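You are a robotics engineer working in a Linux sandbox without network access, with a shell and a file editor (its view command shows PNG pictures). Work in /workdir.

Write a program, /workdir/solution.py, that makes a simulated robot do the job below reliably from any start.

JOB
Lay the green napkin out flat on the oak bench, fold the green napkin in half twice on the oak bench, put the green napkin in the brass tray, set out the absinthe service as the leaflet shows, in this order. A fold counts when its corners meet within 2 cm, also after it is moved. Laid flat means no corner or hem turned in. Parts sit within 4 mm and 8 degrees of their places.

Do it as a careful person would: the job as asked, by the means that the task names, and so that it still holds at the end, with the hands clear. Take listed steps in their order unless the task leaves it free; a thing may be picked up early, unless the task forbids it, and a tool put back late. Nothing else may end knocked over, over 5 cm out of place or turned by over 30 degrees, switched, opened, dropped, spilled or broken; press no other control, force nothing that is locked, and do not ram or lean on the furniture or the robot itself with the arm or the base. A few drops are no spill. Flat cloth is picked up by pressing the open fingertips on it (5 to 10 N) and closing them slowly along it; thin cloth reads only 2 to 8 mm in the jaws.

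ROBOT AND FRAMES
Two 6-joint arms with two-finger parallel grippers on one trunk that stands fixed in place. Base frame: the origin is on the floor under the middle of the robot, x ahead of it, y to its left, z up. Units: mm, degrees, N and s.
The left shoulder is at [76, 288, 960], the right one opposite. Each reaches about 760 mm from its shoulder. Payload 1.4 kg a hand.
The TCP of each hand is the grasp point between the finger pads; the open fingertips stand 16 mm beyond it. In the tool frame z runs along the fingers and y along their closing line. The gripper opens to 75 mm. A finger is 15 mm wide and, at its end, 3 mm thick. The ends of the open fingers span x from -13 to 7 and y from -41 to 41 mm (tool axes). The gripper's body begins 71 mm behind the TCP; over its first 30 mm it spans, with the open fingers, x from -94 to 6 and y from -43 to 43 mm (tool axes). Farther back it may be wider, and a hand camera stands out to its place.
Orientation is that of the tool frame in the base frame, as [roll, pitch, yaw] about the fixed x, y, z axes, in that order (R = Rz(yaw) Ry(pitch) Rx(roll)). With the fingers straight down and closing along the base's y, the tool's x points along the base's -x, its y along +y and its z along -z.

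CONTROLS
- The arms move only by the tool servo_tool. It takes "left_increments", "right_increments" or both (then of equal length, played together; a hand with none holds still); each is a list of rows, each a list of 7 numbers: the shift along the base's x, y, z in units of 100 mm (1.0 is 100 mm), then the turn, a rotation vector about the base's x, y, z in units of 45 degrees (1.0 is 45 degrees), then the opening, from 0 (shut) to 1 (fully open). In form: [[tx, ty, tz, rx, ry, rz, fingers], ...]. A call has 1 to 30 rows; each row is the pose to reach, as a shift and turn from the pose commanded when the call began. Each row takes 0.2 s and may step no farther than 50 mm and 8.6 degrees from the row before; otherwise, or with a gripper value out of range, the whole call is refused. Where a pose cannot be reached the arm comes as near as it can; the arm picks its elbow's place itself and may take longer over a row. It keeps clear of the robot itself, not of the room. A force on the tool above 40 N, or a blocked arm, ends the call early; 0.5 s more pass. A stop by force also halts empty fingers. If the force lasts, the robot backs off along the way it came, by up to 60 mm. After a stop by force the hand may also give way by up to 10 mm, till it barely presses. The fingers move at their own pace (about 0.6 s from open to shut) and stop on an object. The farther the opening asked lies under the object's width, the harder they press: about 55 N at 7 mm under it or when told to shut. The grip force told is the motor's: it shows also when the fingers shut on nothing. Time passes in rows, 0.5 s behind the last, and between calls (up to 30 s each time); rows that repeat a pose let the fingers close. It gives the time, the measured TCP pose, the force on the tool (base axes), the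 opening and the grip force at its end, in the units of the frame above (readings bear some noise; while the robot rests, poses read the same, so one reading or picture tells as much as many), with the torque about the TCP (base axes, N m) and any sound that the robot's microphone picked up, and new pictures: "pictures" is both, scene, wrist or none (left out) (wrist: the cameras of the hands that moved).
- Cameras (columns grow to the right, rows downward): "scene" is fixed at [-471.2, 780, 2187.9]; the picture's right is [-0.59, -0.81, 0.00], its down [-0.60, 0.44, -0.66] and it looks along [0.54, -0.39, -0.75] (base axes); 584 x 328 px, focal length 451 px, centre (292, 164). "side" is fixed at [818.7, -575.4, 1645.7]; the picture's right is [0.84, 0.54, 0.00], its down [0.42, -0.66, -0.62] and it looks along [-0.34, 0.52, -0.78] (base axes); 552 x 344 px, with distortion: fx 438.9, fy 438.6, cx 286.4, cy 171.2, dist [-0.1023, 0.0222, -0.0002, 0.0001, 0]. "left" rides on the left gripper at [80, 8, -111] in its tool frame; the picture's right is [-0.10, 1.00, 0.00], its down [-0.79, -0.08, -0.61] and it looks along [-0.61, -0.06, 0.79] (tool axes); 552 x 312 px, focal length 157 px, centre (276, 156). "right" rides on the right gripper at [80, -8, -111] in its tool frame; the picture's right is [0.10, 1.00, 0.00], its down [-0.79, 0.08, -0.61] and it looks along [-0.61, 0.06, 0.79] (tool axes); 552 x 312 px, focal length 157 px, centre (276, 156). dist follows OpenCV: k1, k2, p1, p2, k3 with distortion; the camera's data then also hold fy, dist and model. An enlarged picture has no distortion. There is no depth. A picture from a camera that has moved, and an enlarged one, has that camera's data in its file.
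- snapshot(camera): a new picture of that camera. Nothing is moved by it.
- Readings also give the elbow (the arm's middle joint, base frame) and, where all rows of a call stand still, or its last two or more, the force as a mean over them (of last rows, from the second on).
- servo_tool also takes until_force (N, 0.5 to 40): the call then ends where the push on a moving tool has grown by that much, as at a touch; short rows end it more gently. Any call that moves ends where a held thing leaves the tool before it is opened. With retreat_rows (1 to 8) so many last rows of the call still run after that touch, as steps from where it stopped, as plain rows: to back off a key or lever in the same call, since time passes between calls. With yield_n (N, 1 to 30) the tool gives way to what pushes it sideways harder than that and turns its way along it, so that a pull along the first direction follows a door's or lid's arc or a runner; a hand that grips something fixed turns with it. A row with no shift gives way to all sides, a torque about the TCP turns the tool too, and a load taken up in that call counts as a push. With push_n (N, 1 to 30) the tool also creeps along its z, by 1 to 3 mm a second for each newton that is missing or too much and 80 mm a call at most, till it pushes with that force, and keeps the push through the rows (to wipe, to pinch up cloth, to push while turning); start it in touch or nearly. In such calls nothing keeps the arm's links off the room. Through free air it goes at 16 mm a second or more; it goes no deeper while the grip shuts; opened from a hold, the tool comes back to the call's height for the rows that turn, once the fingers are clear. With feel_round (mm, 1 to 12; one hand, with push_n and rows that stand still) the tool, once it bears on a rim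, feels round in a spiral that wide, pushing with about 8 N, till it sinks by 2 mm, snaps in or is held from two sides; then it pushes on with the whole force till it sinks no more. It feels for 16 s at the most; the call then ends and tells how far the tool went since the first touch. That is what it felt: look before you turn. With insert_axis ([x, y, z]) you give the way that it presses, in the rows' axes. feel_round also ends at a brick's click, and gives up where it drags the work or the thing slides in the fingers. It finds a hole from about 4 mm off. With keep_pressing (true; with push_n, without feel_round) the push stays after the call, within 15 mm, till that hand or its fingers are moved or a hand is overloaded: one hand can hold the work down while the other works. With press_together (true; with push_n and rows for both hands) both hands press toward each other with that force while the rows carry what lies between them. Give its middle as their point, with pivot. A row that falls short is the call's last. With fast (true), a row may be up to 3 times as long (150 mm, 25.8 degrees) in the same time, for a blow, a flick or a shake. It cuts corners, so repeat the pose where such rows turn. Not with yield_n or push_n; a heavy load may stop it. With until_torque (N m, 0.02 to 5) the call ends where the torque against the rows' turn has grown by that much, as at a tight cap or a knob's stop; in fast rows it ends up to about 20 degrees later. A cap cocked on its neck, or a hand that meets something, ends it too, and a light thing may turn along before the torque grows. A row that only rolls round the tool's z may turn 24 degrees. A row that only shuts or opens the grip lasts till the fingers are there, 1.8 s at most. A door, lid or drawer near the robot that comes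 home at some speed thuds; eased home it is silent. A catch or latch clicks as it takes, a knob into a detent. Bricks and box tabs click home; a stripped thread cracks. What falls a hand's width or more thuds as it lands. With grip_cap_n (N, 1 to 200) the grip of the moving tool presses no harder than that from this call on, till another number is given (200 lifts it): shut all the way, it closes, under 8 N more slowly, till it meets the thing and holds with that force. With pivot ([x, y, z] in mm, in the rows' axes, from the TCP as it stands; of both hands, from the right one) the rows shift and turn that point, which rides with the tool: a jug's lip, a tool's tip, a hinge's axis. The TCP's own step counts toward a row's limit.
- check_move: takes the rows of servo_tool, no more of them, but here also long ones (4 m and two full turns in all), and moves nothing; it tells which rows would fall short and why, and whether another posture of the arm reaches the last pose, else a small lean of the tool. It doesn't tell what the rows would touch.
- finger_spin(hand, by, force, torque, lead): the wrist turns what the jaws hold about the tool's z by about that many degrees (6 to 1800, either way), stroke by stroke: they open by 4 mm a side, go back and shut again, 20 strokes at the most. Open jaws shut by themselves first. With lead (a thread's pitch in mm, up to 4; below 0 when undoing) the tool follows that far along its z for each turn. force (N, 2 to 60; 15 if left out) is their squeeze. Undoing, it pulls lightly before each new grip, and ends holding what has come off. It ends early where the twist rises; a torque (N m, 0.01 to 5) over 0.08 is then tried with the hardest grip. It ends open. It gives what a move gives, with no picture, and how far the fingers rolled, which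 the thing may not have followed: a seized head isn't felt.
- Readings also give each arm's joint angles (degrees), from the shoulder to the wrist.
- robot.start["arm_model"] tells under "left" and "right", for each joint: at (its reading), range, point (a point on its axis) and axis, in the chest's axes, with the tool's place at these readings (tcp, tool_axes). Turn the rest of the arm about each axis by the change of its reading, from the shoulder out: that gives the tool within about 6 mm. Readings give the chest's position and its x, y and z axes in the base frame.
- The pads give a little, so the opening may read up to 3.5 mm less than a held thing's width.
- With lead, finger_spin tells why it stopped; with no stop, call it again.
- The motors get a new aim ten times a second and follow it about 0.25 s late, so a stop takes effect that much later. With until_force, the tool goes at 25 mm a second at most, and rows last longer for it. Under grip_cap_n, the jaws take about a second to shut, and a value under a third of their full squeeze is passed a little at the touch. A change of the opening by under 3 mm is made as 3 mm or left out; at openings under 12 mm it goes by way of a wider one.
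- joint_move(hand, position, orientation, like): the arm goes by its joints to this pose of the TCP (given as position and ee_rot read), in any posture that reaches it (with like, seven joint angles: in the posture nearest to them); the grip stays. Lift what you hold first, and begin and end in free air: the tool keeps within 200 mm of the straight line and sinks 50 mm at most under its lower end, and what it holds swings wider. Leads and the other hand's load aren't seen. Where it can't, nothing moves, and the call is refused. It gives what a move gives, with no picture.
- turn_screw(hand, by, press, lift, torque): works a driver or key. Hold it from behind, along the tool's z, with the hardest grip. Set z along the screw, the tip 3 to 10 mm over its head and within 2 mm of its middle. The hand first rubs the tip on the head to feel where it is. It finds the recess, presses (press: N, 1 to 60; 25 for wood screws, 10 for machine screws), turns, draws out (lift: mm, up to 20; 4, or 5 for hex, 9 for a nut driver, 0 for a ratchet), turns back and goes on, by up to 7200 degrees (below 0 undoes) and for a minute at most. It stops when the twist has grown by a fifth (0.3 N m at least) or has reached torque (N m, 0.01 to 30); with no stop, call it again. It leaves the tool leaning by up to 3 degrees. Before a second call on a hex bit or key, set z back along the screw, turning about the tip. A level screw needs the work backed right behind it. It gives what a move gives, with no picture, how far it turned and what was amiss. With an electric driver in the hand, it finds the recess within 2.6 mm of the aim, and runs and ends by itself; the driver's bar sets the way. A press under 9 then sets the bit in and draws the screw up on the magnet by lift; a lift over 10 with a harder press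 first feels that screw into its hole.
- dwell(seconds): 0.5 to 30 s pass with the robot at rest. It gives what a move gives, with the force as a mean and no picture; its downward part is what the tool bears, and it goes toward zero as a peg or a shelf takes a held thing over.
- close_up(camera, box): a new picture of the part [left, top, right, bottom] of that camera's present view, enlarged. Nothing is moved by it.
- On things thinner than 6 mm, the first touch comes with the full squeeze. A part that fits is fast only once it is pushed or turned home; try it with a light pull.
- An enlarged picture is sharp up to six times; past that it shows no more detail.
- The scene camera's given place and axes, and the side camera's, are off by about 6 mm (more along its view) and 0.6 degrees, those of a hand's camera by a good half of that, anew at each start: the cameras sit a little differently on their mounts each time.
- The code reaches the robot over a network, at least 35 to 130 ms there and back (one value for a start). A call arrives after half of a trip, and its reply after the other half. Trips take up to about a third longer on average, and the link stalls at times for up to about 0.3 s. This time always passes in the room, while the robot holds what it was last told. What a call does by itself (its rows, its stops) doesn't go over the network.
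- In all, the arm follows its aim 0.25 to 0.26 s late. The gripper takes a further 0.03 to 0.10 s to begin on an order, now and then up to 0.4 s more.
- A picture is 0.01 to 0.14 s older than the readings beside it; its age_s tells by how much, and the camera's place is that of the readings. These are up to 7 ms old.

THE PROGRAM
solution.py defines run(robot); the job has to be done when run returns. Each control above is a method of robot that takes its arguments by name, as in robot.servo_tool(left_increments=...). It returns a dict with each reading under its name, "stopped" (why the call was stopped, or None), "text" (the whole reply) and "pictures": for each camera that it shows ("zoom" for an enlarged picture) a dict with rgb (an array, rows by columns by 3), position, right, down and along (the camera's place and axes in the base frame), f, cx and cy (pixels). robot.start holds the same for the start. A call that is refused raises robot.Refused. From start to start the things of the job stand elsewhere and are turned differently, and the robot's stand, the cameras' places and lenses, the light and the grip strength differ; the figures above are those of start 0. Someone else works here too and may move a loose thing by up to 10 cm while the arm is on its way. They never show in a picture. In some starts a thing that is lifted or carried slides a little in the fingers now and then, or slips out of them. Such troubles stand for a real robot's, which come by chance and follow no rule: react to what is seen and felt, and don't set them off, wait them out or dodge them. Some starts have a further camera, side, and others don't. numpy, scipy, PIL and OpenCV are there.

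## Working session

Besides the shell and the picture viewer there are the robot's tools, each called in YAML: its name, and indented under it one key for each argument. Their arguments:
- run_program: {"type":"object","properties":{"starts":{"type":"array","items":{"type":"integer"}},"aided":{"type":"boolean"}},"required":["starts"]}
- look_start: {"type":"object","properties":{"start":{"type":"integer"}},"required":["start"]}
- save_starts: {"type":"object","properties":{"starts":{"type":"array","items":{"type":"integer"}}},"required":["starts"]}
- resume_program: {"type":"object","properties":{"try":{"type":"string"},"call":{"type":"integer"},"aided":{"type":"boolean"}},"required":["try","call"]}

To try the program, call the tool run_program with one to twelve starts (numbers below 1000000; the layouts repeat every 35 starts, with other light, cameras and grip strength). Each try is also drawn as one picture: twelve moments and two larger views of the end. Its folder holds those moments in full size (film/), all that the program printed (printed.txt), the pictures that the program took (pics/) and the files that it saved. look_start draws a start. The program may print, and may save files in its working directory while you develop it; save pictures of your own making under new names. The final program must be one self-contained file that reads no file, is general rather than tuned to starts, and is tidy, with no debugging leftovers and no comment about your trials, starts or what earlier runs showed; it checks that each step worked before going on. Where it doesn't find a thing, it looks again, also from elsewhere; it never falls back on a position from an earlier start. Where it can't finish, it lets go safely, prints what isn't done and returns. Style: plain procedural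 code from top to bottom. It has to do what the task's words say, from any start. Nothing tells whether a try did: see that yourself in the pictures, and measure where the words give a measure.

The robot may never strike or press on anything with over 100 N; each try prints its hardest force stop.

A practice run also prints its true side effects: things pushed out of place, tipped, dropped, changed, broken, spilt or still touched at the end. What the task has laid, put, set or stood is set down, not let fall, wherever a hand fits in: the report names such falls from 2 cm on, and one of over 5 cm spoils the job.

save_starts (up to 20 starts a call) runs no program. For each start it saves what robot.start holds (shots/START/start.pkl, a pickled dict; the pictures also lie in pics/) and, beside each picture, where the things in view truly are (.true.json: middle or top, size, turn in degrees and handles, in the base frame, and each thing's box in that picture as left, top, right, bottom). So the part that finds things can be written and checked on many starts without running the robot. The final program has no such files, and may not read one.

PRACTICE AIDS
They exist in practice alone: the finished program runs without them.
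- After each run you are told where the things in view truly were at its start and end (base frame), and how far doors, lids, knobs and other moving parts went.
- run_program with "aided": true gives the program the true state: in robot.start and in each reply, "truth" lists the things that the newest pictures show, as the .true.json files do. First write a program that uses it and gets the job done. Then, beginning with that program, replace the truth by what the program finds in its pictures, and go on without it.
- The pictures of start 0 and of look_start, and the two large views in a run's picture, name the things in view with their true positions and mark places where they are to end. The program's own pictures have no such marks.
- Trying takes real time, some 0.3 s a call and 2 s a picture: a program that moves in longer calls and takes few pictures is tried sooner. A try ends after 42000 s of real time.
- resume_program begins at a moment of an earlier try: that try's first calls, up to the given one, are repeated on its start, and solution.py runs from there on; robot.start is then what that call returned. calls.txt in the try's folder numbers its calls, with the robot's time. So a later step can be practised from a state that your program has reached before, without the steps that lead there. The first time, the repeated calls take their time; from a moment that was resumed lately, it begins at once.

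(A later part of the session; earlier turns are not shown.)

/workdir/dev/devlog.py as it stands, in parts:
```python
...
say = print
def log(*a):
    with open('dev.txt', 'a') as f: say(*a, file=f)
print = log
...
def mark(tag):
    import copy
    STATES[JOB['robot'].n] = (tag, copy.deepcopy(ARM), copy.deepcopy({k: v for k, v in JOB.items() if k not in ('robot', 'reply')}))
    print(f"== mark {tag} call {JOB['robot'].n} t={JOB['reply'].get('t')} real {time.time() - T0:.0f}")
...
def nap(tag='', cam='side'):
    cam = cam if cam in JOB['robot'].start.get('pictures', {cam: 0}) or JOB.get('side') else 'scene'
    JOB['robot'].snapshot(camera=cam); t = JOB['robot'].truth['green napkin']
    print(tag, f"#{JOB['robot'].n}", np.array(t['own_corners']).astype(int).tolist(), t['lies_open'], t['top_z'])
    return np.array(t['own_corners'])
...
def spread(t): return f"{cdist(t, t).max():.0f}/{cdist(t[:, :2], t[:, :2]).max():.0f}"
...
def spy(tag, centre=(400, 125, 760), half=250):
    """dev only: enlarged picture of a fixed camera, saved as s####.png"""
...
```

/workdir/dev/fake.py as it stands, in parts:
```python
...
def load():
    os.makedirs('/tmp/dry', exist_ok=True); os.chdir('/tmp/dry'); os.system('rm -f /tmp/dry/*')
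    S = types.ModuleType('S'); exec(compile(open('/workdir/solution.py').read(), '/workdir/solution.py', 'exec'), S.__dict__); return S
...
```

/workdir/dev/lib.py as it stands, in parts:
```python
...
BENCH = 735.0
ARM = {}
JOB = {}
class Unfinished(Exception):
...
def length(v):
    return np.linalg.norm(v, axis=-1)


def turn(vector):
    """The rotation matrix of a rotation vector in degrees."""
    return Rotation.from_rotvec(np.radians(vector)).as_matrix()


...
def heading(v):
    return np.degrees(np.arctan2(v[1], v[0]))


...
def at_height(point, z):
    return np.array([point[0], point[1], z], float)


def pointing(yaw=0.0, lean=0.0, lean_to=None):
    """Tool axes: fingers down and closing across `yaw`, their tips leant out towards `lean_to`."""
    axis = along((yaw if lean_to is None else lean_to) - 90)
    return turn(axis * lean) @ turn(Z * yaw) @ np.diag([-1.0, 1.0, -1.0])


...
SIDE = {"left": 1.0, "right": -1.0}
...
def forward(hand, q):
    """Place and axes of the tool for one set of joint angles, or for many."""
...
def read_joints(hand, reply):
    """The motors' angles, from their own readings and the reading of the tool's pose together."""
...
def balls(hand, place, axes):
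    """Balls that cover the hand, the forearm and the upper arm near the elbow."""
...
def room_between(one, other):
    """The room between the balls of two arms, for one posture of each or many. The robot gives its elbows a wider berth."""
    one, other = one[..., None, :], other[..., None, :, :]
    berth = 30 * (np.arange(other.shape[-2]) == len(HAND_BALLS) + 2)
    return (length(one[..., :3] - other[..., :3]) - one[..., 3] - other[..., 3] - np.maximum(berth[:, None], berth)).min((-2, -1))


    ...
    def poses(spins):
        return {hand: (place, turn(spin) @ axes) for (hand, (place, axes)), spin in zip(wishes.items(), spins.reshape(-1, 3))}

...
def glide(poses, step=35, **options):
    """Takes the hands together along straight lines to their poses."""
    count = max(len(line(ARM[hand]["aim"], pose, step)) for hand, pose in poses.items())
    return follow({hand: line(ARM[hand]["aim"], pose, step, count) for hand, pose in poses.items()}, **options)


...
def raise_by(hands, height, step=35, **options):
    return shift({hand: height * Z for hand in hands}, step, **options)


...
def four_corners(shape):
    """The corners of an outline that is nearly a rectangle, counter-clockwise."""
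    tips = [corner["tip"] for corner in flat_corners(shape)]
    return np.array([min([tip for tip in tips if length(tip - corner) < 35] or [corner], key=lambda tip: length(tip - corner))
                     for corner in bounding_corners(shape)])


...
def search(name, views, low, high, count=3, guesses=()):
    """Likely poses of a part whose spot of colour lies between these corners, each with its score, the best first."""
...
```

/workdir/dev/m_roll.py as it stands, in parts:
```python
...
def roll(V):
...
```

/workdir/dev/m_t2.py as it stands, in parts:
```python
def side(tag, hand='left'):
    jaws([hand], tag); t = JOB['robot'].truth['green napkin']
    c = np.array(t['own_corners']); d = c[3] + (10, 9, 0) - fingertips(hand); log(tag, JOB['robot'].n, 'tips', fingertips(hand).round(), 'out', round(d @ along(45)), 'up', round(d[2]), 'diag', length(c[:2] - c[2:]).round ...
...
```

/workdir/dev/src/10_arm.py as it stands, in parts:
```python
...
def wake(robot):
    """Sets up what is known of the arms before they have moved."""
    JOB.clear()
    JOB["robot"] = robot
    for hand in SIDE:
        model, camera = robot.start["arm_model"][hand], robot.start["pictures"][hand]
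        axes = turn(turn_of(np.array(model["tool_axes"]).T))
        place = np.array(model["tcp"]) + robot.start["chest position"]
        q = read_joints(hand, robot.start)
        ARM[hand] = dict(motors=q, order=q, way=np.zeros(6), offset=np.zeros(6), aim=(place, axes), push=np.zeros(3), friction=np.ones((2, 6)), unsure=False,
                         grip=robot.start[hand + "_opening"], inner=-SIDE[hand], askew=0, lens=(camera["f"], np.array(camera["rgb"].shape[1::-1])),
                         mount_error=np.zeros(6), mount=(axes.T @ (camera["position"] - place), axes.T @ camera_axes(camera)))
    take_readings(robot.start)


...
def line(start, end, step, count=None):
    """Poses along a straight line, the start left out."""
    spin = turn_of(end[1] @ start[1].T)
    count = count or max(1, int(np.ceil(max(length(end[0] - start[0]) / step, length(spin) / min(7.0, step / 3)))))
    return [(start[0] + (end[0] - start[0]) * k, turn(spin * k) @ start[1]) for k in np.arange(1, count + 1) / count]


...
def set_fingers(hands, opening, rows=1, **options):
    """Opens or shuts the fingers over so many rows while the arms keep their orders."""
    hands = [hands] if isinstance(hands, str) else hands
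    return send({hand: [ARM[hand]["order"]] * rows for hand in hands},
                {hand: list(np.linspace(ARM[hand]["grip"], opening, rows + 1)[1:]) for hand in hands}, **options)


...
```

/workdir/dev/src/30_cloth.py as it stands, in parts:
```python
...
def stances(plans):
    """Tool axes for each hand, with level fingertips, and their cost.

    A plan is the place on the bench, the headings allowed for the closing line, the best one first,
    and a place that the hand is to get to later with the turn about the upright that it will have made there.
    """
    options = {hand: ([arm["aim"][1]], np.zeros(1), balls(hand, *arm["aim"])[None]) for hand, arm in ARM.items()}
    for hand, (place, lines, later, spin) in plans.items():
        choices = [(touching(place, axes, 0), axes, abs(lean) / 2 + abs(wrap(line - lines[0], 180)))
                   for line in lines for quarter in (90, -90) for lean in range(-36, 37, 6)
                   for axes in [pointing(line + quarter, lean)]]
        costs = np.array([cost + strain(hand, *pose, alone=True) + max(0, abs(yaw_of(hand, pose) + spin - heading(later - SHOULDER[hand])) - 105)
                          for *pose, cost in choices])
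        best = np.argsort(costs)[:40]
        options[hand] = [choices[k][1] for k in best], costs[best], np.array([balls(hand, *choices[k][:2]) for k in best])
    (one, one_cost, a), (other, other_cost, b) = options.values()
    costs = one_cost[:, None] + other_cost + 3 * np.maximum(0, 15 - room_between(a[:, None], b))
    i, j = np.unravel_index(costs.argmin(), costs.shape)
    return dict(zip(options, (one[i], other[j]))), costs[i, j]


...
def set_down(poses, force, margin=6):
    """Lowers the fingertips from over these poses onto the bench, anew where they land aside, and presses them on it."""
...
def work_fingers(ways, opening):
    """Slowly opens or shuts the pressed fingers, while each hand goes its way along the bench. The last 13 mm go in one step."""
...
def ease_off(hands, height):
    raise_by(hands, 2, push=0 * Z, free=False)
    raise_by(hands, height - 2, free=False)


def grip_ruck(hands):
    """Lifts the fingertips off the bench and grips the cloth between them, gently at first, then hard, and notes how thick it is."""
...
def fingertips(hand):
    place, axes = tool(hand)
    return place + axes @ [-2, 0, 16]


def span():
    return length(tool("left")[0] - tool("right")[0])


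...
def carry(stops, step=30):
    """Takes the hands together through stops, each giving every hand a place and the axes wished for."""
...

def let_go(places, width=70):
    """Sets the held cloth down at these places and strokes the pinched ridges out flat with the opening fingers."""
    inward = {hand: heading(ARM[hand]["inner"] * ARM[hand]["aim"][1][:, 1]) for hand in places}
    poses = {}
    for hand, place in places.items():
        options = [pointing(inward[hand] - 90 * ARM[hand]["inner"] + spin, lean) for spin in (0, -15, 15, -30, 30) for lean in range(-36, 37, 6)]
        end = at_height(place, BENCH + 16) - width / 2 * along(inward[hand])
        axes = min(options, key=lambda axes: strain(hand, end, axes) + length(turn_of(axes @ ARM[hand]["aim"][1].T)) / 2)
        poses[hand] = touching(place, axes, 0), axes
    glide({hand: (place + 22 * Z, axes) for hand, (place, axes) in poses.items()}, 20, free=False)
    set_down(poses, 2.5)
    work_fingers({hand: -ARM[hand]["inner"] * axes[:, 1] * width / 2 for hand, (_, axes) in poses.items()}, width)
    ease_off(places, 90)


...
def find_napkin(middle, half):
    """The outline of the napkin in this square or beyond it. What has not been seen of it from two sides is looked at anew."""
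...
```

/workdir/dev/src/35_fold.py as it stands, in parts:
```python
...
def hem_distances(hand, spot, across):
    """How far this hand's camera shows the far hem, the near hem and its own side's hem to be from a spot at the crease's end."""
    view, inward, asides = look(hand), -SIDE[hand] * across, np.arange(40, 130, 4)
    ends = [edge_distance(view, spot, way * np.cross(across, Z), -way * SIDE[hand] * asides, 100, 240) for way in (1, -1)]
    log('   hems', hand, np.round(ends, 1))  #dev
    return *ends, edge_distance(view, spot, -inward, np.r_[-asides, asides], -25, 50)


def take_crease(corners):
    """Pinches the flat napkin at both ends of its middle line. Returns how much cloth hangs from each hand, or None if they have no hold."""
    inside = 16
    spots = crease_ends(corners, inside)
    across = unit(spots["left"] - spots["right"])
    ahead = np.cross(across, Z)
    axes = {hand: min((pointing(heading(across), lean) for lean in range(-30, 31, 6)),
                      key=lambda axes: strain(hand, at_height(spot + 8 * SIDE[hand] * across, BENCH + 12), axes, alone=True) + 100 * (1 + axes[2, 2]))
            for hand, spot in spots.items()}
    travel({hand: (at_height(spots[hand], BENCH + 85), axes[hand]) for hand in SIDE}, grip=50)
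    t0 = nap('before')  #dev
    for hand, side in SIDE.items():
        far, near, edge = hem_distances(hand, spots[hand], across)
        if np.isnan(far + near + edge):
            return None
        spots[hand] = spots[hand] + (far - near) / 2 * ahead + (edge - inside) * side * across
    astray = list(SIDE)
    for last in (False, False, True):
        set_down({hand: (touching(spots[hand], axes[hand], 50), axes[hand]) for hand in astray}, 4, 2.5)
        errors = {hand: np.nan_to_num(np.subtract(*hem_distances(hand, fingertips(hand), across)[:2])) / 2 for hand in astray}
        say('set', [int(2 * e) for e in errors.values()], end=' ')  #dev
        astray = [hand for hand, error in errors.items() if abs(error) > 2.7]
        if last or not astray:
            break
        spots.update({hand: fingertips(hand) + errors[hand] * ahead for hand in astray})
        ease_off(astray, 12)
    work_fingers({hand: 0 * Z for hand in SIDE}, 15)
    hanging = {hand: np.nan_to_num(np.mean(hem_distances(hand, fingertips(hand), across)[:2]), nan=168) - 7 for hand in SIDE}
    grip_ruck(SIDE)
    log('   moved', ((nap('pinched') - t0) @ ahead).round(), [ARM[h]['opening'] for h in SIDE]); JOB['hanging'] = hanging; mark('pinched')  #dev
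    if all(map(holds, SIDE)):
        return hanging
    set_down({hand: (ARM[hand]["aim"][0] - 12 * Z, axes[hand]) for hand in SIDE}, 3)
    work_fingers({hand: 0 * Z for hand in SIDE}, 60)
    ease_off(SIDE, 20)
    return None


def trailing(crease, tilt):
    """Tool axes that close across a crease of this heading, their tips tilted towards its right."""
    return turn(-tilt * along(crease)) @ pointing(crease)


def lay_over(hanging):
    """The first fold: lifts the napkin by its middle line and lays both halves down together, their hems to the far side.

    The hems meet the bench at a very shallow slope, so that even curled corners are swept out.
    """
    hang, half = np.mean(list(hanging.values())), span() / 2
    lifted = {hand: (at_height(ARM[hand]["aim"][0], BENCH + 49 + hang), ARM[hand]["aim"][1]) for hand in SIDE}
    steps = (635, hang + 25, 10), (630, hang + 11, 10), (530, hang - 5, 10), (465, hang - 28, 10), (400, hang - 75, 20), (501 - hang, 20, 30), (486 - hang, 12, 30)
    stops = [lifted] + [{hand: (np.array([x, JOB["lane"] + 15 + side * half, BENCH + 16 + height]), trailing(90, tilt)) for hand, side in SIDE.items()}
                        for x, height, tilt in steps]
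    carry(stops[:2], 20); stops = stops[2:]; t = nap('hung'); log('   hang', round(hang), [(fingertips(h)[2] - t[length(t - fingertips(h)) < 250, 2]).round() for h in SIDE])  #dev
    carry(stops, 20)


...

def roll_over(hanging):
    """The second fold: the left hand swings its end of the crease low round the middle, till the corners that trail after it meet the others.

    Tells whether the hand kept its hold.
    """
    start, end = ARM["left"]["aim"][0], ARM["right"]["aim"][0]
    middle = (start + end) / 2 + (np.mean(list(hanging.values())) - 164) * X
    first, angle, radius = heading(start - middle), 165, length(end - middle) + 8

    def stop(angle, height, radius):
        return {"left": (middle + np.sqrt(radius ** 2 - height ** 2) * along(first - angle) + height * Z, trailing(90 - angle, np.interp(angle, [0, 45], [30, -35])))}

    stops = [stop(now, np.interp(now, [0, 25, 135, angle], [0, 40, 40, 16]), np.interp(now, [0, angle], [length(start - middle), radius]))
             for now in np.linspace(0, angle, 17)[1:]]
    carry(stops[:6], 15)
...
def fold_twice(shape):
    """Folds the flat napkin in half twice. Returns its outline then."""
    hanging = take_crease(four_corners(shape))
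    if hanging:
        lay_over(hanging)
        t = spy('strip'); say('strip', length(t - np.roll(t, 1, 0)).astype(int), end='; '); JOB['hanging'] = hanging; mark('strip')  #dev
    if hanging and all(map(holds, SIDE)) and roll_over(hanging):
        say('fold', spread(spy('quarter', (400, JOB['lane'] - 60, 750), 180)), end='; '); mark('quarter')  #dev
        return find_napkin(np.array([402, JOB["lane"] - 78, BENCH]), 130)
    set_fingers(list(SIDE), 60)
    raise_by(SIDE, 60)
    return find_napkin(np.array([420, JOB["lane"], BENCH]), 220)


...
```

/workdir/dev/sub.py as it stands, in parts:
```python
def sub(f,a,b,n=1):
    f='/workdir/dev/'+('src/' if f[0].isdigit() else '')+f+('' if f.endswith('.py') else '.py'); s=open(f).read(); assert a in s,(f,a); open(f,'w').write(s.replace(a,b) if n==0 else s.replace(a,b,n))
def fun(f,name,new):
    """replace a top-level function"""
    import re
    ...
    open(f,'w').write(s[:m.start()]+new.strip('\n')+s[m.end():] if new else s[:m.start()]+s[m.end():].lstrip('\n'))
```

```bash
cd /workdir/dev; cat > t_meet.py <<'E'
import sys,pickle,glob,re,numpy as np
from lib import *
for f in sorted(sum((glob.glob(f'../runs/{r}_start*/log.pkl') for r in sys.argv[1:]),[])):
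    d=pickle.load(open(f,'rb')); ARM.update(d['arm']); last=-9
    for i,(name,kw,r,p) in enumerate(d['log']):
        if 'meet the other' in r.get('text','') and name=='servo_tool':
            m=re.search(r'(\w+) hand out of reach.*?short by ([\d.]+)',r['text'])
            a,b=[balls(h,*forward(h,read_joints(h,r))) for h in SIDE]; a2,b2=[balls(h,*forward(h,read_joints(h,r)+ARM[h]['offset'])) for h in SIDE]
            D=cdist(a[:,:3],b[:,:3])-a[:,3:]-b[:,3]; k=np.unravel_index(D.argmin(),D.shape)
            if i-last>4: print(f[8:20],i,m[1],m[2],'raw room',round(room_between(a,b)),'true',round(room_between(a2,b2)),'pair',k[0],k[1],round(D.min()))
            last=i
E
python3 t_meet.py 100 101 102 109; cat src/15_plan.py
```

```text
100_start360 178 left 15.0 raw room 16 true 18 pair 0 19 46
100_start365 403 left 6.0 raw room 17 true 19 pair 4 18 45
100_start365 583 left 6.0 raw room -16 true -17 pair 0 17 -16
101_start371 558 left 4.0 raw room -62 true -60 pair 0 21 -62
101_start375 383 left 22.0 raw room -25 true -20 pair 0 18 -20
101_start379 252 left 3.0 raw room 38 true 37 pair 11 21 52
102_start396 214 left 4.0 raw room 20 true 23 pair 1 4 20
102_start396 228 left 4.0 raw room 23 true 26 pair 1 4 23
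102_start399 429 left 4.0 raw room 35 true 37 pair 0 20 60
102_start399 437 left 4.0 raw room 15 true 14 pair 4 0 39
109_start421 544 left 3.0 raw room 12 true 10 pair 0 21 12
109_start422 138 left 5.0 raw room 16 true 18 pair 11 4 16
109_start425 424 left 4.0 raw room 13 true 23 pair 5 0 13
109_start445 203 left 4.0 raw room 22 true 27 pair 11 4 22
109_start445 214 right 13.0 raw room 18 true 23 pair 11 4 18
109_start449 159 left 3.0 raw room 18 true 22 pair 11 4 18
109_start449 173 left 10.0 raw room 16 true 21 pair 11 4 16
109_start450 313 right 18.0 raw room 37 true 52 pair 0 11 37


# ---------------------------------------------------------------- finding ways

def strain(hand, place, axes, alone=False, posts=None, berth=83):
    """What it costs to hold this pose: nothing in an easy posture with room all round."""
    poses = {hand: (place, axes)} if alone else {hand: (place, axes), other_hand(hand): ARM[other_hand(hand)]["aim"]}
    return 3 * max(0, 54 - joints(hand, place, axes)[2]) + 20 * max(0, 5 - leeway(hand, place, axes)) + 4 * max(0, 5 - clearance(poses, posts, berth))


def resting(hand):
    """A pose out of the other arm's way."""
    return np.array([330.0, 330 * SIDE[hand], 1010]), pointing(0, 14)


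def reaching(hand, place, yaw):
    """Downward tool axes that close across `yaw` as far as the wrist turns, leant out just enough for an easy posture."""
    out = heading(place - SHOULDER[hand])
    for lean in range(0, 85, 2):
        axes = pointing(out + np.clip(wrap(yaw - out), -108, 108), lean, out)
        q = joints(hand, place, axes)
        if q[2] > 55 + max(0, 20 - lean) / 2 and q[3] < 80:
            break
    return axes


def easiest(wishes, start):
    """Poses at the wished places, turned away from the wished axes only as far as reach and room demand, and their cost."""
    def poses(spins):
        return {hand: (place, turn(spin) @ axes) for (hand, (place, axes)), spin in zip(wishes.items(), spins.reshape(-1, 3))}

    def faults(spins):
        both = {**{hand: ARM[hand]["aim"] for hand in SIDE}, **poses(spins)}
        q = np.array([joints(hand, *both[hand]) - ARM[hand]["offset"] for hand in wishes])
        tight = np.maximum(0, np.maximum(RANGE[:, 0] + [6, 6, 34, 6, 6, 6] - q, q - RANGE[:, 1] + 6))
        return np.r_[(spins.reshape(-1, 3) / [14, 14, 7]).ravel(), tight.ravel(), max(0, 16 - clearance(both)) / 1.5]

    def solve(first):
        spins = np.concatenate([turn_of(first[hand] @ axes.T) for hand, (_, axes) in wishes.items()])
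        return least_squares(faults, spins + 0.01, x_scale=10, ftol=0.002, max_nfev=25)

    fit = solve({hand: start[hand][1] for hand in wishes})
    if fit.cost > 300:
        fit = min(fit, solve({hand: reaching(hand, wishes[hand][0], yaw_of(hand, start[hand])) for hand in wishes}), key=lambda fit: fit.cost)
    return poses(fit.x), fit.cost


def yaw_of(hand, pose=None):
    q = joints(hand, *(pose or ARM[hand]["aim"]))
    return -SIDE[hand] * (q[0] - q[5])


def raised(hand, pose, height):
    place = at_height(pose[0], max(height, pose[0][2]))
    return place, pose[1] if strain(hand, place, pose[1], alone=True) < 30 else reaching(hand, place, yaw_of(hand, pose))


def arc(hand, start, end, shares):
    """Poses on the joint-wise way between two poses, the tool kept as high as the lower of them."""
    first, last = joints(hand, *start), joints(hand, *end)
    places, axes = forward(hand, first + np.outer(shares, last - first))
    places[:, 2] = np.maximum(places[:, 2], min(start[0][2], end[0][2]))
    return list(zip(places, axes))


def swing(goals, grip=None, **options):
    """Takes the hands together, joint-wise, to their poses."""
    count = 1
    for hand, goal in goals.items():
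        places, axes = map(np.array, zip(*arc(hand, ARM[hand]["aim"], goal, np.linspace(0, 1, 9))))
        count = max(count, 1 + int(8 * max(length(np.diff(places, axis=0)).max() / 42,
                                           length(turn_of(axes[1:] @ axes[:-1].transpose(0, 2, 1))).max() / 7.6)))
    return follow({hand: arc(hand, ARM[hand]["aim"], goal, np.arange(1, count + 1) / count) for hand, goal in goals.items()}, grip, **options)


def room_on_way(legs):
    """The least clearance on a row of swings."""
    poses, room = {hand: ARM[hand]["aim"] for hand in SIDE}, np.inf
    for leg in legs:
        ways = [arc(hand, poses[hand], leg.get(hand, poses[hand]), np.linspace(0.08, 1, 12)) for hand in SIDE]
        room = min(room, *(clearance(dict(zip(SIDE, pair))) for pair in zip(*ways)))
        poses.update(leg)
    return room


def way_to(goals):
    """The first of some rows of swings to these poses that keeps clear of everything, or None."""
    now = {hand: ARM[hand]["aim"] for hand in SIDE}
    enough = min(15, clearance(now) - 2, clearance({**now, **goals}) - 2)
    up, over = ({hand: raised(hand, poses[hand], 950) for hand in goals} for poses in (now, goals))
    ways = [[goals], [up, goals], [over, goals], [up, over, goals]]
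    for hand in goals:
        ways += [[up, {hand: resting(hand)}, over, goals], [up, {hand: over[hand]}, over, goals]]
    ways.append([up, {hand: resting(hand) for hand in goals}, over, goals])
    best = None
    for legs in ways:
        room = room_on_way(legs)
        if best is None or room > best[0]:
            best = room, legs
        if room >= enough:
            break
    log('   travel', len(best[1]), round(best[0]), round(enough)) if len(best[1]) > 1 or best[0] < 0 else None  #dev
    return best[1] if best[0] >= min(enough, 0) - 8 else None


def travel(goals, grip=None):
    """Takes the hands to their poses; if they are stopped, anew by way of their resting poses."""
    def arrive(poses):
        legs = way_to(poses)
        if not legs:
            raise Unfinished("the arms have no clear way")
        return not any(swing(leg, grip)["stopped"] for leg in legs)

    if not arrive(goals):
        arrive({hand: resting(hand) for hand in goals})
        arrive(goals)


def glide(poses, step=35, **options):
    """Takes the hands together along straight lines to their poses."""
    count = max(len(line(ARM[hand]["aim"], pose, step)) for hand, pose in poses.items())
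    return follow({hand: line(ARM[hand]["aim"], pose, step, count) for hand, pose in poses.items()}, **options)


def shift(ways, step=35, **options):
    return glide({hand: (ARM[hand]["aim"][0] + way, ARM[hand]["aim"][1]) for hand, way in ways.items()}, step, **options)


def raise_by(hands, height, step=35, **options):
    return shift({hand: height * Z for hand in hands}, step, **options)


def viewpoint(hand, target, bearing, slant, distance, alone=False, aheads=(0, 10)):
    """The easiest pose from which a hand's camera sees the target from that side, clear of its fingers, and its cost."""
    ray = -(np.sin(np.radians(slant)) * along(bearing) + np.cos(np.radians(slant)) * Z)
    base = turn(slant * along(bearing + 90)) @ pointing()
    best = None
    for roll in range(0, 360, 20):
        for ahead in aheads:
            axes = turn(roll * ray) @ base @ turn(ahead * Y)
            pose = target - distance * ray - axes @ ARM[hand]["mount"][0], axes
            cost = strain(hand, *pose, alone) + length(joints(hand, *pose) - joints(hand, *ARM[hand]["aim"])) / 30
            if best is None or cost < best[1]:
                best = pose, cost
    return best


def stand_back(*hands, grip=FULL_OPENING):
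    travel({hand: resting(hand) for hand in hands}, grip)


def inspect(hand, points, count=3, slant=25, distance=300, first=None):
    """Enlarged pictures of these points from sides that lie as far apart as the arm can reach."""
    target = (np.min(points, axis=0) + np.max(points, axis=0)) / 2
    home = heading(SHOULDER[hand] - target) if first is None else first
    options = {side: viewpoint(hand, target, home + side, slant, distance) for side in range(-100, 101, 25)}
    limit = max(30, sorted(cost for _, cost in options.values())[count - 1])
    sides = [side for side, (_, cost) in options.items() if cost <= limit]
    views = []
    for k in np.linspace(0, len(sides) - 1, count).round().astype(int) if count > 1 else [np.argmin(np.abs(sides))]:
        side = next((side for side in sorted(options, key=lambda side: abs(side - sides[k]) + max(0, options[side][1] - limit)) if way_to({hand: options[side][0]})), None)
        if side is not None:
            travel({hand: options.pop(side)[0]}, FULL_OPENING)
        views.append(look(hand, points))
    return views


def square_round(middle, half):
    return np.array([at_height(middle, BENCH) + (x, y, 0) for x in (-half, half) for y in (-half, half)])
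```

```bash
cd /workdir/dev; cat > e1.py <<'E'
from sub import *
F='src/35_fold.py'
sub(F,'''def take_crease(corners):
    """Pinches the flat napkin at both ends of its middle line. Returns how much cloth hangs from each hand, or None if they have no hold."""
''','''def take_crease(corners):
    """Pinches the flat napkin at both ends of its middle line. Tells whether both halves hang evenly from the hands; if not, they let go again.

    A half that hangs longer has slipped under its finger, which is therefore set lower from then on.
    """
''')
sub(F,'''    axes = {hand: min((pointing(heading(across), lean) for lean in range(-30, 31, 6)),''','''    axes = {hand: min((turn(ARM[hand]["cant"] * across) @ pointing(heading(across), lean) for lean in range(-30, 31, 6)),''')
sub(F,'''        errors = {hand: np.nan_to_num(np.subtract(*hem_distances(hand, fingertips(hand), across)[:2])) / 2 for hand in astray}
''','''        errors = {hand: off_middle(hand, across) for hand in astray}
''')
sub(F,'''    hanging = {hand: np.nan_to_num(np.mean(hem_distances(hand, fingertips(hand), across)[:2]), nan=168) - 7 for hand in SIDE}
    grip_ruck(SIDE)
    log('   moved', ((nap('pinched') - t0) @ ahead).round(), [ARM[h]['opening'] for h in SIDE]); JOB['hanging'] = hanging; mark('pinched')  #dev
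    if all(map(holds, SIDE)):
        return hanging
    set_down({hand: (ARM[hand]["aim"][0] - 12 * Z, axes[hand]) for hand in SIDE}, 3)
    work_fingers({hand: 0 * Z for hand in SIDE}, 60)
    ease_off(SIDE, 20)
    return None
''','''    grip_ruck(SIDE)
    log('   moved', ((nap('pinched') - t0) @ ahead).round(), [ARM[h]['opening'] for h in SIDE])  #dev
    raise_by(SIDE, 15, free=False)
    errors = {hand: off_middle(hand, across) for hand in SIDE}
    say('tent', [int(2 * e) for e in errors.values()], end=' '); mark('pinched')  #dev
    uneven = [hand for hand in SIDE if abs(errors[hand]) > 6]
    if all(map(holds, SIDE)) and not uneven:
        return True
    for hand in uneven:
        ARM[hand]["cant"] += 1.2 * np.sign(errors[hand])
    raise_by(SIDE, -20, 10, free=False)
    open_on_bench({hand: 0 * Z for hand in SIDE}, 70)
    return False
''')
sub(F,'''def take_crease(''','''def off_middle(hand, across):
    """How far ahead of the fingertips the middle between the far hem and the near hem lies."""
    far, near, _ = hem_distances(hand, fingertips(hand), across)
    return np.nan_to_num(far - near) / 2


def take_crease(''')
fun(F,'lay_over','''def lay_over():
    """The first fold: lifts the napkin by its middle line and lays both halves down together, their hems to the far side.

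    The hems meet the bench at a very shallow slope, so that even curled corners are swept out.
    """
    half = span() / 2
    lifted = {hand: (at_height(ARM[hand]["aim"][0], BENCH + 212), ARM[hand]["aim"][1]) for hand in SIDE}
    steps = (635, 192, 10), (630, 178, 10), (470, 149, 10), (400, 90, 20), (338, 20, 30), (323, 12, 30)
    stops = [lifted] + [{hand: (np.array([x, JOB["lane"] + 15 + side * half, BENCH + 16 + height]), trailing(90, tilt)) for hand, side in SIDE.items()}
                        for x, height, tilt in steps]
    carry(stops[:2], 20); stops = stops[2:]; t = nap('hung'); log('   hang', 167, [(fingertips(h)[2] - t[length(t - fingertips(h)) < 250, 2]).round() for h in SIDE])  #dev
    carry(stops, 20)
''')
sub(F,'def roll_over(hanging):','def roll_over():')
sub(F,'(start + end) / 2 + (np.mean(list(hanging.values())) - 164) * X','(start + end) / 2 - 2 * X')
sub(F,'''    hanging = take_crease(four_corners(shape))
    if hanging:
        lay_over(hanging)
        t = spy('strip'); say('strip', length(t - np.roll(t, 1, 0)).astype(int), end='; '); JOB['hanging'] = hanging; mark('strip')  #dev
    if hanging and all(map(holds, SIDE)) and roll_over(hanging):
        say('fold', spread(spy('quarter', (400, JOB['lane'] - 60, 750), 180)), end='; '); mark('quarter')  #dev
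        return find_napkin(np.array([402, JOB["lane"] - 78, BENCH]), 130)
    set_fingers(list(SIDE), 60)
    raise_by(SIDE, 60)
''','''    if take_crease(four_corners(shape)):
        lay_over()
        t = spy('strip'); say('strip', length(t - np.roll(t, 1, 0)).astype(int), end='; '); mark('strip')  #dev
        if all(map(holds, SIDE)) and roll_over():
            say('fold', spread(spy('quarter', (400, JOB['lane'] - 60, 750), 180)), end='; '); mark('quarter')  #dev
            return find_napkin(np.array([402, JOB["lane"] - 78, BENCH]), 130)
        set_fingers(list(SIDE), 60)
        raise_by(SIDE, 60)
''')
C='src/30_cloth.py'
sub(C,'''    glide({hand: (place + 22 * Z, axes) for hand, (place, axes) in poses.items()}, 20, free=False)
    set_down(poses, 2.5)
    work_fingers({hand: -ARM[hand]["inner"] * axes[:, 1] * width / 2 for hand, (_, axes) in poses.items()}, width)
    ease_off(places, 90)
''','''    glide({hand: (place + 22 * Z, axes) for hand, (place, axes) in poses.items()}, 20, free=False)
    raise_by(places, -15, 5, free=False)
    open_on_bench({hand: -ARM[hand]["inner"] * axes[:, 1] * width / 2 for hand, (_, axes) in poses.items()}, width)
''')
sub(C,'''def let_go(places, width=70):
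    """Sets the held cloth down at these places and strokes the pinched ridges out flat with the opening fingers."""
''','''def open_on_bench(ways, width):
    """From just over the bench: strokes the pinched ridges out flat with the opening fingers, while each hand goes its way."""
    set_fingers(list(ways), 13)
    raise_by(ways, -7, 4, push=-2.5 * Z, free=False)
    work_fingers(ways, width)
    ease_off(ways, 90)


def let_go(places, width=70):
    """Sets the held cloth down at these places and lets go of it."""
''')
sub(C,'3 * np.maximum(0, 15 - room_between(a[:, None], b))','3 * np.maximum(0, 32 - room_between(a[:, None], b))')
sub('src/10_arm.py','askew=0, lens','askew=0, cant=0, lens')
E
python3 e1.py; cat src/50_parts.py
```

```text
# ---------------------------------------------------------------- planning the moves of parts

# How wide each part is in the jaws, how hard it is gripped and what it weighs.
GRIPS = {"glass": (57, 35, 1.0), "carafe": (26, 35, 1.0), "miniature": (16, 35, 0.5), "bowl": (56, 25, 0.4), "cube": (16, 9, 0),
         "stopper": (27, 35, 0.2), "stirrer": (12, 35, 0.1)}
PAD = np.array([-3.0, 0, 8])
FINGER = np.array([(x, y, z) for z, back, thick in ((16, -7, 3), (8, -14, 5), (0, -20, 7), (-10, -29, 10), (-20, -37, 14), (-32, -47, 18), (-45, -58, 23), (-58, -70, 27))
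                   for x in np.linspace(back, 6, 2 - back // 9) for y in (0, thick / 2, thick)])
HEEL = np.array([(-92, y, z) for y in (-15, 0, 15) for z in (-73, -95)])


def gape(name):
    """How wide the fingers open to take a part: less inside the bowl, more for one that lies."""
    pose = JOB["things"][name]
    spare = 10 if name == "cube" and pose[0][2] > PLANK_TOP + 40 else 26 if 45 < tilt_of(pose) < 135 else 16
    return min(FULL_OPENING, GRIPS[name][0] + spare)


def room_for_hand(pose, opening, apart):
    """How far the right hand is from the bench and from all things but the named ones."""
    place, axes = pose
    fingers = place + np.concatenate([(FINGER + min(opening, FULL_OPENING) / 2 * Y) * (1, side, 1) for side in (-1, 1)] + [HEEL]) @ axes.T
    body = balls("right", place, axes)[np.r_[HAND_BALLS[:, 2] < -70, [True] * 7]]
    return min([room_for(fingers, apart)] + [(-depth_in(PARTS[name], (body[:, :3] - foot) @ turned) - body[:, 3]).min()
                                             for name, (foot, turned) in JOB["things"].items() if name not in apart])


def ways_to_hold(name, pose, lean, opening, top):
    """The tool's poses from which it can hold a part at this lean to its axis, coming straight down from this height, with their costs."""
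    found = []
    for yaw in range(0, 360, 90 if name == "cube" else 10 if 45 < tilt_of(pose) < 135 else 15):
        axes = pose[1] @ pointing(yaw, lean)
        place = hold_of(name, pose) - axes @ PAD
        place[0] += np.clip(215 - place[0], 0, max(0, (opening - GRIPS[name][0]) / 2 - 5)) * (abs(axes[0, 1]) > 0.9)
        if axes[2, 2] < -0.3 and abs(axes[2, 1]) < 0.45:
            cost = 150 * abs(axes[2, 1]) + 20 * (1 + axes[2, 2]) + max(strain("right", over(place, z), axes, True, [], 55) for z in (place[2], top))
            if cost < 200:
                room = min(room_for_hand((place + up * Z, axes), opening, [name]) for up in (4, 20, 45, 80))
                sight = np.linspace(place, place + 35 * Z + axes @ ARM["right"]["mount"][0], 20)
                cost += 80 * sum(length(place - where) < 15 and length(turn_of(axes @ turned.T)) < 8 for where, turned in JOB["blocked"])
                found.append((cost + max(0, 9 - room) ** 2 + 3 * np.clip(8 - room_for(sight, [name]), 0, 20), (place, axes)))
    return found


def over(place, z):
    """The place at this height over another; beside the trunk, a little farther out."""
    return at_height(place, z) + max(0, 222 - place[0]) * ramp(z - place[2], 20, 60) * X


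def refusal(pose, opening):
    """What it costs that the right hand comes down this near the trunk, where only the robot can tell what it allows."""
    if min(pose[0][0], within(pose, -150 * Z)[0][0]) > 285:
        return 0
    order = ARM["right"]["order"]
    stops = [pose[0] + (60, 0, 90), over(pose[0], pose[0][2] + 60), pose[0] + 3 * X, pose[0] - 5 * X]
    stops = [joints("right", stop, pose[1]) - ARM["right"]["offset"] for stop in stops]
    (place, axes), (places, all_axes) = forward("right", order), forward("right", [(order + stops[0]) / 2, *stops])
    rows = np.c_[(places - place) / 100, turn_of(all_axes @ axes.T) / 45, np.full(5, opening / FULL_OPENING)]
    short = JOB["robot"].check_move(right_increments=rows.tolist())["text"].partition("fall short:")[2].partition("(")[0]
    return np.inf if "3" in short or "4" in short else 50 * ("5" in short)


def way_across(name, start, end, rise):
    """The lowest good way, as poses of the tool, on which a part is carried between two holds, and its cost."""
    held = (skin(name, JOB["things"][name]) - start[0]) @ start[1]
    ways = []
    for up in range(0, 141, 20):
        height = max(start[0][2] + 45, end[0][2] + rise) + up
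        stops = [(over(start[0], height), start[1]), (over(end[0], height), end[1])]
        poses = [stops[0], *line(*stops, 20)]
        room = min(min(room_for(place + held @ axes.T, [name]), room_for_hand((place, axes), GRIPS[name][0], [name])) for place, axes in poses)
        ways.append((stops, max(strain("right", *pose, True, [], 55) for pose in poses) + max(0, 15 - room) ** 2 + up / 20))
        if room > 15:
            break
    return min(ways, key=lambda way: way[1])


def plan_move(name, goal, rise):
    """The cost of the best move of a part to this pose, its hold and its way. The part comes down by `rise` at least."""
    pose, width = JOB["things"][name], GRIPS[name][0]
    pairs, plans = [], [(np.inf, None, None)]
    for lean in range(-170, 181, 10) if tilt_of(pose) + tilt_of(goal) > 45 else range(-30, 41, 10):
        starts = ways_to_hold(name, pose, lean, gape(name), HIGH)
        ends = ways_to_hold(name, goal, lean, width + 8, max(HIGH, hold_of(name, goal)[2] + rise)) if starts else []
        for start_cost, start in starts if ends else []:
            costs = [cost + length(turn_of(end[1] @ start[1].T)) / 20 for cost, end in ends]
            pairs.append((start_cost + min(costs) + abs(lean - 15) / 10, start, ends[np.argmin(costs)][1]))
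    for cost, start, end in sorted(pairs, key=lambda pair: pair[0]):
        limit = min(400, *(plan[0] for plan in plans)) - 8
        if len(plans) > 14 or cost > limit:
            break
        cost += refusal(start, gape(name)) + refusal(end, gape(name))
        if cost < limit:
            way, way_cost = way_across(name, start, end, rise)
            plans.append((cost + way_cost, start, way))
    return min(plans, key=lambda plan: plan[0])


def free_places(name):
    """A few places on the board, apart from each other, with the most room round them for this part."""
    foot, axes = JOB["things"]["board"]
    places = foot + level_grid((-75, -130), (105, 135), 10, PARTS["board"]["box"][2]).reshape(-1, 3) @ axes.T
    room = np.min([-depth_in(PARTS[other], (places + up * Z - where) @ turned) for other, (where, turned) in JOB["things"].items()
                   if other not in (name, "board") for up in (5, 20)], axis=0)
    worth, found = np.minimum(room, extent(name)[0] + 30) - abs(places[:, 0] - 370) / 20, []
    for _ in range(4):
        found.append(places[worth.argmax()])
        worth[length(places - found[-1]) < 70] = -np.inf
    return [place for place in found if room[length(places - place).argmin()] > extent(name)[0] + 6]


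def squared(name, pose):
    """The same pose, told with the part's y level, and for the cube with its topmost face as its top. A slight tilt is left out."""
    middle, axes = within(pose, extent(name)[1] / 2 * Z)
    if name == "cube":
        axes = max(axes @ Rotation.create_group("O").as_matrix(), key=lambda axes: axes[2, 2])
    if tilt_of((middle, axes)) < (7 if name != "stirrer" else 0.5):
        axes = turn(heading(axes[:, 0]) * Z)
        return (middle - 8 * Z if name == "cube" else hold_of(name, pose) - PARTS[name]["hold"] * Z), axes
    if name != "cube":
        axes = turn(heading(axes[:, 2]) * Z) @ turn(tilt_of(pose) * Y)
    return middle - extent(name)[1] / 2 * axes[:, 2], axes


def plan_parking(name):
    """A goal on the board, with the cost, hold and way of the move: upright, or else lying crosswise, as it can best be stood up."""
    places, tilt = free_places(name), tilt_of(JOB["things"][name])
    best = None, np.inf, None, None
    for axes in [STILL] + [turn(bearing * Z) @ turn(np.interp(tilt, (120, 170), (90, 112)) * Y) for bearing in (90, -90) if tilt > 45]:
        points = skin(name, (0 * Z, axes))
        for goal in ((place - at_height(points.mean(0), points[:, 2].min()), axes) for place in places):
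            if best[1] > 35 + tilt_of(goal) and room_for(skin(name, goal), [name, "board"]) > 4:
                cost, hold, way = plan_move(name, goal, 40)
                best = min(best, (goal, cost + tilt_of(goal), hold, way), key=lambda plan: plan[1])
    return best


# ---------------------------------------------------------------- handling the parts

def grips(name):
    return -6 < ARM["right"]["opening"] - GRIPS[name][0] < 4.5 and JOB["reply"]["right_gripper_force"] > 3


def convey(name, *stops, **options):
    """Takes the held part through these poses of the tool. Tells whether it is still in the hand."""
    for stop in stops:
        for _ in range(3):
            if not grips(name) or not move("right", stop, **options)["stopped"]:
                break
    return grips(name)


def open_and_rise():
    """Opens the fingers a little and goes straight up."""
    set_fingers("right", min(ARM["right"]["opening"] + 9, FULL_OPENING), grip_cap_n=200)
    show('right', 'open')  #dev
    raise_by(["right"], 22, 8, push=0 * Z, free=False)
    move("right", over(ARM["right"]["aim"][0], max(HIGH, ARM["right"]["aim"][0][2] + 1)))


def pick_up(name, hold):
    """Takes a part at this hold, if it is still seen there from just over it. Tells whether it is in the hand."""
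    (place, axes), pose, (width, force, weight) = hold, JOB["things"][name], GRIPS[name]
    top = skin(name, pose)[:, 2].max() + 32
    travel({"right": (over(place, max(HIGH, top)), axes)}, gape(name))
    move("right", over(place, top))
    settle("right", 2)
    view = look("right", box_round(skin(name, pose), 8))
    found, score = fit_part(name, pose, [view], [X, Y], [], 3) if seen(view, skin(name, pose)).mean() > 0.5 else (pose, 1)
    log('   seen', (found[0] - pose[0]).round(1), round(score, 2)); sketch([view], {name: found})  #dev
    if score < 0.22 or length(found[0] - pose[0]) > 9:
        return False
    note(name, found)
    place = place + found[0] - pose[0]
    move("right", over(place, top - 8), place + 20 * Z, place, step=10, free=False)
    if length(tool("right")[0] - place) > 6:
        JOB["blocked"].append(hold)
        return False
    set_fingers("right", width + 4, rest=1)
    set_fingers("right", 0, grip_cap_n=force, rest=5)
    show('right', 'shut')  #dev
    place, axes = tool("right")
    JOB["held"] = (found[0] - place) @ axes - (hold_of(name, found) - place) @ axes[:, 1] * Y, axes.T @ found[1]
    return convey(name, (over(place, place[2] + 35), axes), step=10, push=weight * Z, free=False)


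def held_pose():
    """Where the part in the hand is."""
    place, axes = tool("right")
    return place + axes @ JOB["held"][0], axes @ JOB["held"][1]


def presenting(name, goal, up):
    """The tool's pose at which the held part is so far over this pose, turned no more than need be."""
    axes = ARM["right"]["aim"][1]
    axes = turn(np.degrees(np.cross(axes @ JOB["held"][1][:, 2], goal[1][:, 2]))) @ axes
    if name == "cube":
        axes = turn(wrap(heading(goal[1][:, 0]) - heading(axes @ JOB["held"][1][:, 0]), 90) * Z) @ axes
    return goal[0] + up * Z - axes @ JOB["held"][0], axes


def see_held(name, goal, up):
    """Comes down to so far over the goal, and looks on the way, against two backgrounds, how the part lies in the fingers."""
    views = []
    for height in (up + 20, up):
        if not convey(name, presenting(name, goal, height), step=20):
            return False
        views.append(look("right", box_round(skin(name, held_pose()), 8)))
    views[0].update(place=views[1]["place"], axes=views[1]["axes"], tool=views[1]["tool"])
    place, axes = tool("right")
    closing = axes[:, 1]
    shifts = [np.cross(Z, closing)] if name == "cube" else [Z, np.cross(Z, closing) / 2, closing / 3]
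    if name == "stirrer":
        pose, score = fit_part(name, held_pose(), views, shifts, [np.cross(closing, Z)], 2, 0.3, 0.03)
        angles = np.arange(-12, 12, 0.15)
        feet, turned = changed(name, pose, np.outer(angles, np.r_[0 * Z, closing]))
        best = np.argmax(edge_scorer("tip", pose, views, 0.3)(feet, turned) - 0.02 * np.log1p(angles ** 2))
        pose = feet[best], turned[best]
    else:
        fits = [fit_part(name, changed(name, held_pose(), np.r_[0 * Z, swung * closing]), views, shifts, [closing] * (name != "cube"), 2.5, 0.3, 0.02)
                for swung in ([0] if name == "cube" else [0, -11, 11])]
        pose, score = max(fits, key=lambda fit: fit[1] + 0.05 * (fit is fits[0]))
    log('   held', ((pose[0] - place) @ axes - JOB['held'][0]).round(1), round(score, 2), off(name, pose)); sketch(views[1:], {name: pose})  #dev
    JOB["held"] = (pose[0] - place) @ axes, axes.T @ pose[1]
    return True


def see_base(name):
    """Looks past the held part at what it is to go on, and notes its pose. Tells whether it is still there."""
    base = SEATS[name][0]
    pose, seat = JOB["things"][base], seat_of(name)[0]
    points = skin(base, pose)
    in_front = {name: held_pose(), **{part: JOB["things"][part] for part in JOB["seated"] if base == "plank"}}
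    view = behind(look("right", box_round(points[length(points - seat) < 85], 6)), in_front)
    found, score = fit_part(base, pose, [view], [X, Y], [Z] * (base == "plank"), 2.5, 0.3, 0.01)
    log('   base', (within(found, SEATS[name][1])[0] - seat).round(1), round(score, 2), off(base, found)); sketch([view], {base: found})  #dev
    if score > 0.25:
        note(base, found)
    return score > 0.25


def hover(name, goal, up):
    """Brings the foot of the held part right over this pose, from above. Returns the pose that it aimed at for that."""
    aim = goal
    for margin in (0.8, 0.8, 0.8, 0.9, 1.0, 1.2, 1.5, np.inf):
        move("right", presenting(name, aim, up + 14), presenting(name, aim, up), step=8)
        miss = (held_pose()[0] - goal[0]) * [1, 1, 0]
        log('   hover', miss.round(1), round(tilt_of(held_pose()), 1))  #dev
        if length(miss) < margin + 0.5 * (SEATS[name][0] != "plank"):
            return aim
        aim = aim[0] - np.clip(0.3 * miss, -0.6, 0.6), aim[1]
        move("right", presenting(name, aim, up + 8))
        settle("right", 1.0, 2)


def release(name):
    """Lets go of the part that stands on something."""
    note(name, held_pose())
    move("right", tool("right"), push=0 * Z, free=False)
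    open_and_rise()


def set_part_down(name, goal):
    """Sets the held part down on a level place. Tells whether it got there."""
    if see_held(name, goal, 20) and convey(name, presenting(name, goal, 8), presenting(name, goal, -2), step=5, free=False):
        release(name)
        return True
    return False


def press_home(name, goal):
    """Lowers the held part into its seat, and pushes it on if it may be sticking part of the way in. Returns its miss."""
    sink = SEATS[name][2]
    aim = hover(name, goal, sink + 5 if sink else 3)
    peek(name, 'hover')  #dev
    if sink:
        convey(name, presenting(name, aim, -2.5), step=3, free=False)
    *aside, height = held_pose()[0] - goal[0]
    if height < sink - 1 if name == "stopper" else 2.5 < height < sink - 2.5 and length(aside) < 3.5:
        for force in (8, 16, 27, 3):
            convey(name, presenting(name, goal, held_pose()[0][2] - goal[0][2]), push=-force * Z, free=False, rest=5)
        log('   press', round(height, 1), (held_pose()[0] - goal[0]).round(1))  #dev
    return held_pose()[0] - goal[0]


def insert(name):
    """Sets the held part into its seat. If it keeps catching on the rim, it is aimed a little to each side in turn."""
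    sink = SEATS[name][2]
    for aside in [0 * Z, 0 * Z, *1.7 * along(np.array([0, 120, 240, 60, 180, 300]))]:
        if not (see_held(name, seat_of(name), sink + 16) and see_base(name)):
            return False
        miss = press_home(name, (seat_of(name)[0] + aside, seat_of(name)[1]))
        log('   down', miss.round(1), JOB['reply']['right_force']); peek(name, 'down')  #dev
        if not grips(name):
            return False
        if miss[2] < (max(2.5, sink / 3) if sink else 7) and length(miss[:2]) < 4 + sink / 6:
            release(name)
            return True
        convey(name, tool("right"), push=GRIPS[name][2] * Z, free=False)
        convey(name, tool("right")[0] + 15 * Z, free=False)
    return False


def is_seated(name):
    """Looks at a part and what it stands on, and tells whether it is at its seat."""
    seat = seat_of(name)
    points = skin(name, seat) if name != "cube" else skin("bowl", JOB["things"]["bowl"])
    views = close_views(box_round(points, 18), [name, SEATS[name][0]])
    if name == "cube":
        note("bowl", refit("bowl", JOB["things"]["bowl"], views, 2, 0.4, False)[0])
        seat = seat_of(name)
    pose, score = fit_part(name, seat, views, STILL, STILL[2:] if name == "cube" else STILL[:2], 3, 0.4, 0.005)
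    miss = hold_of(name, pose) - hold_of(name, seat)
    skew = length(turn_of(pose[1] @ seat[1].T)) * (name != "stirrer")
    log('seated?', name, miss.round(1), round(skew, 1), round(score, 2)); sketch(views, {name: pose}); peek(name, 'end', False)  #dev
    return score > 0.25 and skew < 6 and abs(miss[2]) < (8 if name == "stopper" else 5) and length(miss[:2]) < {"stirrer": 7.2, "cube": 3.1}.get(name, 5)


def park(name):
    """Takes a part to a free place on the board, upright if it can be. Tells whether there was a way to try."""
    goal, cost, hold, way = plan_parking(name)
    log('== park', name, round(min(cost, 999)), *([goal[0].round(), round(tilt_of(goal)), desc('right', *hold), desc('right', *way[1])] if hold else []))  #dev
    if cost < 300 and not (pick_up(name, hold) and convey(name, *way, step=28) and set_part_down(name, goal)):
        open_and_rise()
    return cost < 300


def take_to_seat(name):
    """Takes a part to its seat, or back if it won't go in, or first to a place from where it can. Tells whether it went in."""
    start = JOB["things"][name]
    cost, hold, way = plan_move(name, seat_of(name), SEATS[name][2] + 36)
    log('== plan', name, round(min(cost, 999)), *([desc('right', *hold), desc('right', *way[1]), round(way[1][0][2])] if hold else []))  #dev
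    if cost > 300 or name != "stirrer" and start[0][2] < PLANK_TOP + 40 and (cost > 150 or tilt_of(start) > 30):
        if not park(name):
            raise Unfinished(f"there is no way to take the {name}")
        return False
    if pick_up(name, hold) and convey(name, *way, step=28) and insert(name):
        return True
    if not (convey(name, *way[::-1], step=28) and set_part_down(name, start)):
        open_and_rise()
    return False


def set_out(name):
    """Puts a part at its seat."""
    for attempt in range(7):
        if attempt or not JOB["seated"]:
            locate("plank")
        locate(name)
        foot, axes = squared(name, JOB["things"][name])
        near = length(foot - seat_of(name)[0]) < 12
        note(name, (at_height(foot, seat_of(name)[0][2]) if near and name == "cube" else foot, axes))
        if near and is_seated(name) or take_to_seat(name) and is_seated(name):
            JOB["seated"].append(name)
            note(name, seat_of(name))
            return
    raise Unfinished(f"the {name} did not go into its seat")


def in_the_way(name, margin=0):
    """Tells whether a part lies beside the board, where the napkin is to be spread, or the cube so near the plank that it would be hemmed in."""
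    points, (foot, axes) = skin(name, JOB["things"][name]), JOB["things"]["board"]
    plank = (points - JOB["things"]["plank"][0]) @ JOB["things"]["plank"][1]
    return ((points - foot) @ axes)[:, 0].min() < margin - 140 or name == "cube" and depth_in(PARTS["plank"], plank).max() > -30 - margin


def clear_bench():
    """Puts the parts that are in the way on free places of the board."""
    for name in SEATS:
        for _ in range(4):
            if name in JOB["things"] and name not in ("glass", "carafe") and not in_the_way(name, 10):
                break
            locate(name)
            note(name, squared(name, JOB["things"][name]))
            if not (in_the_way(name) and park(name)):
                break
```

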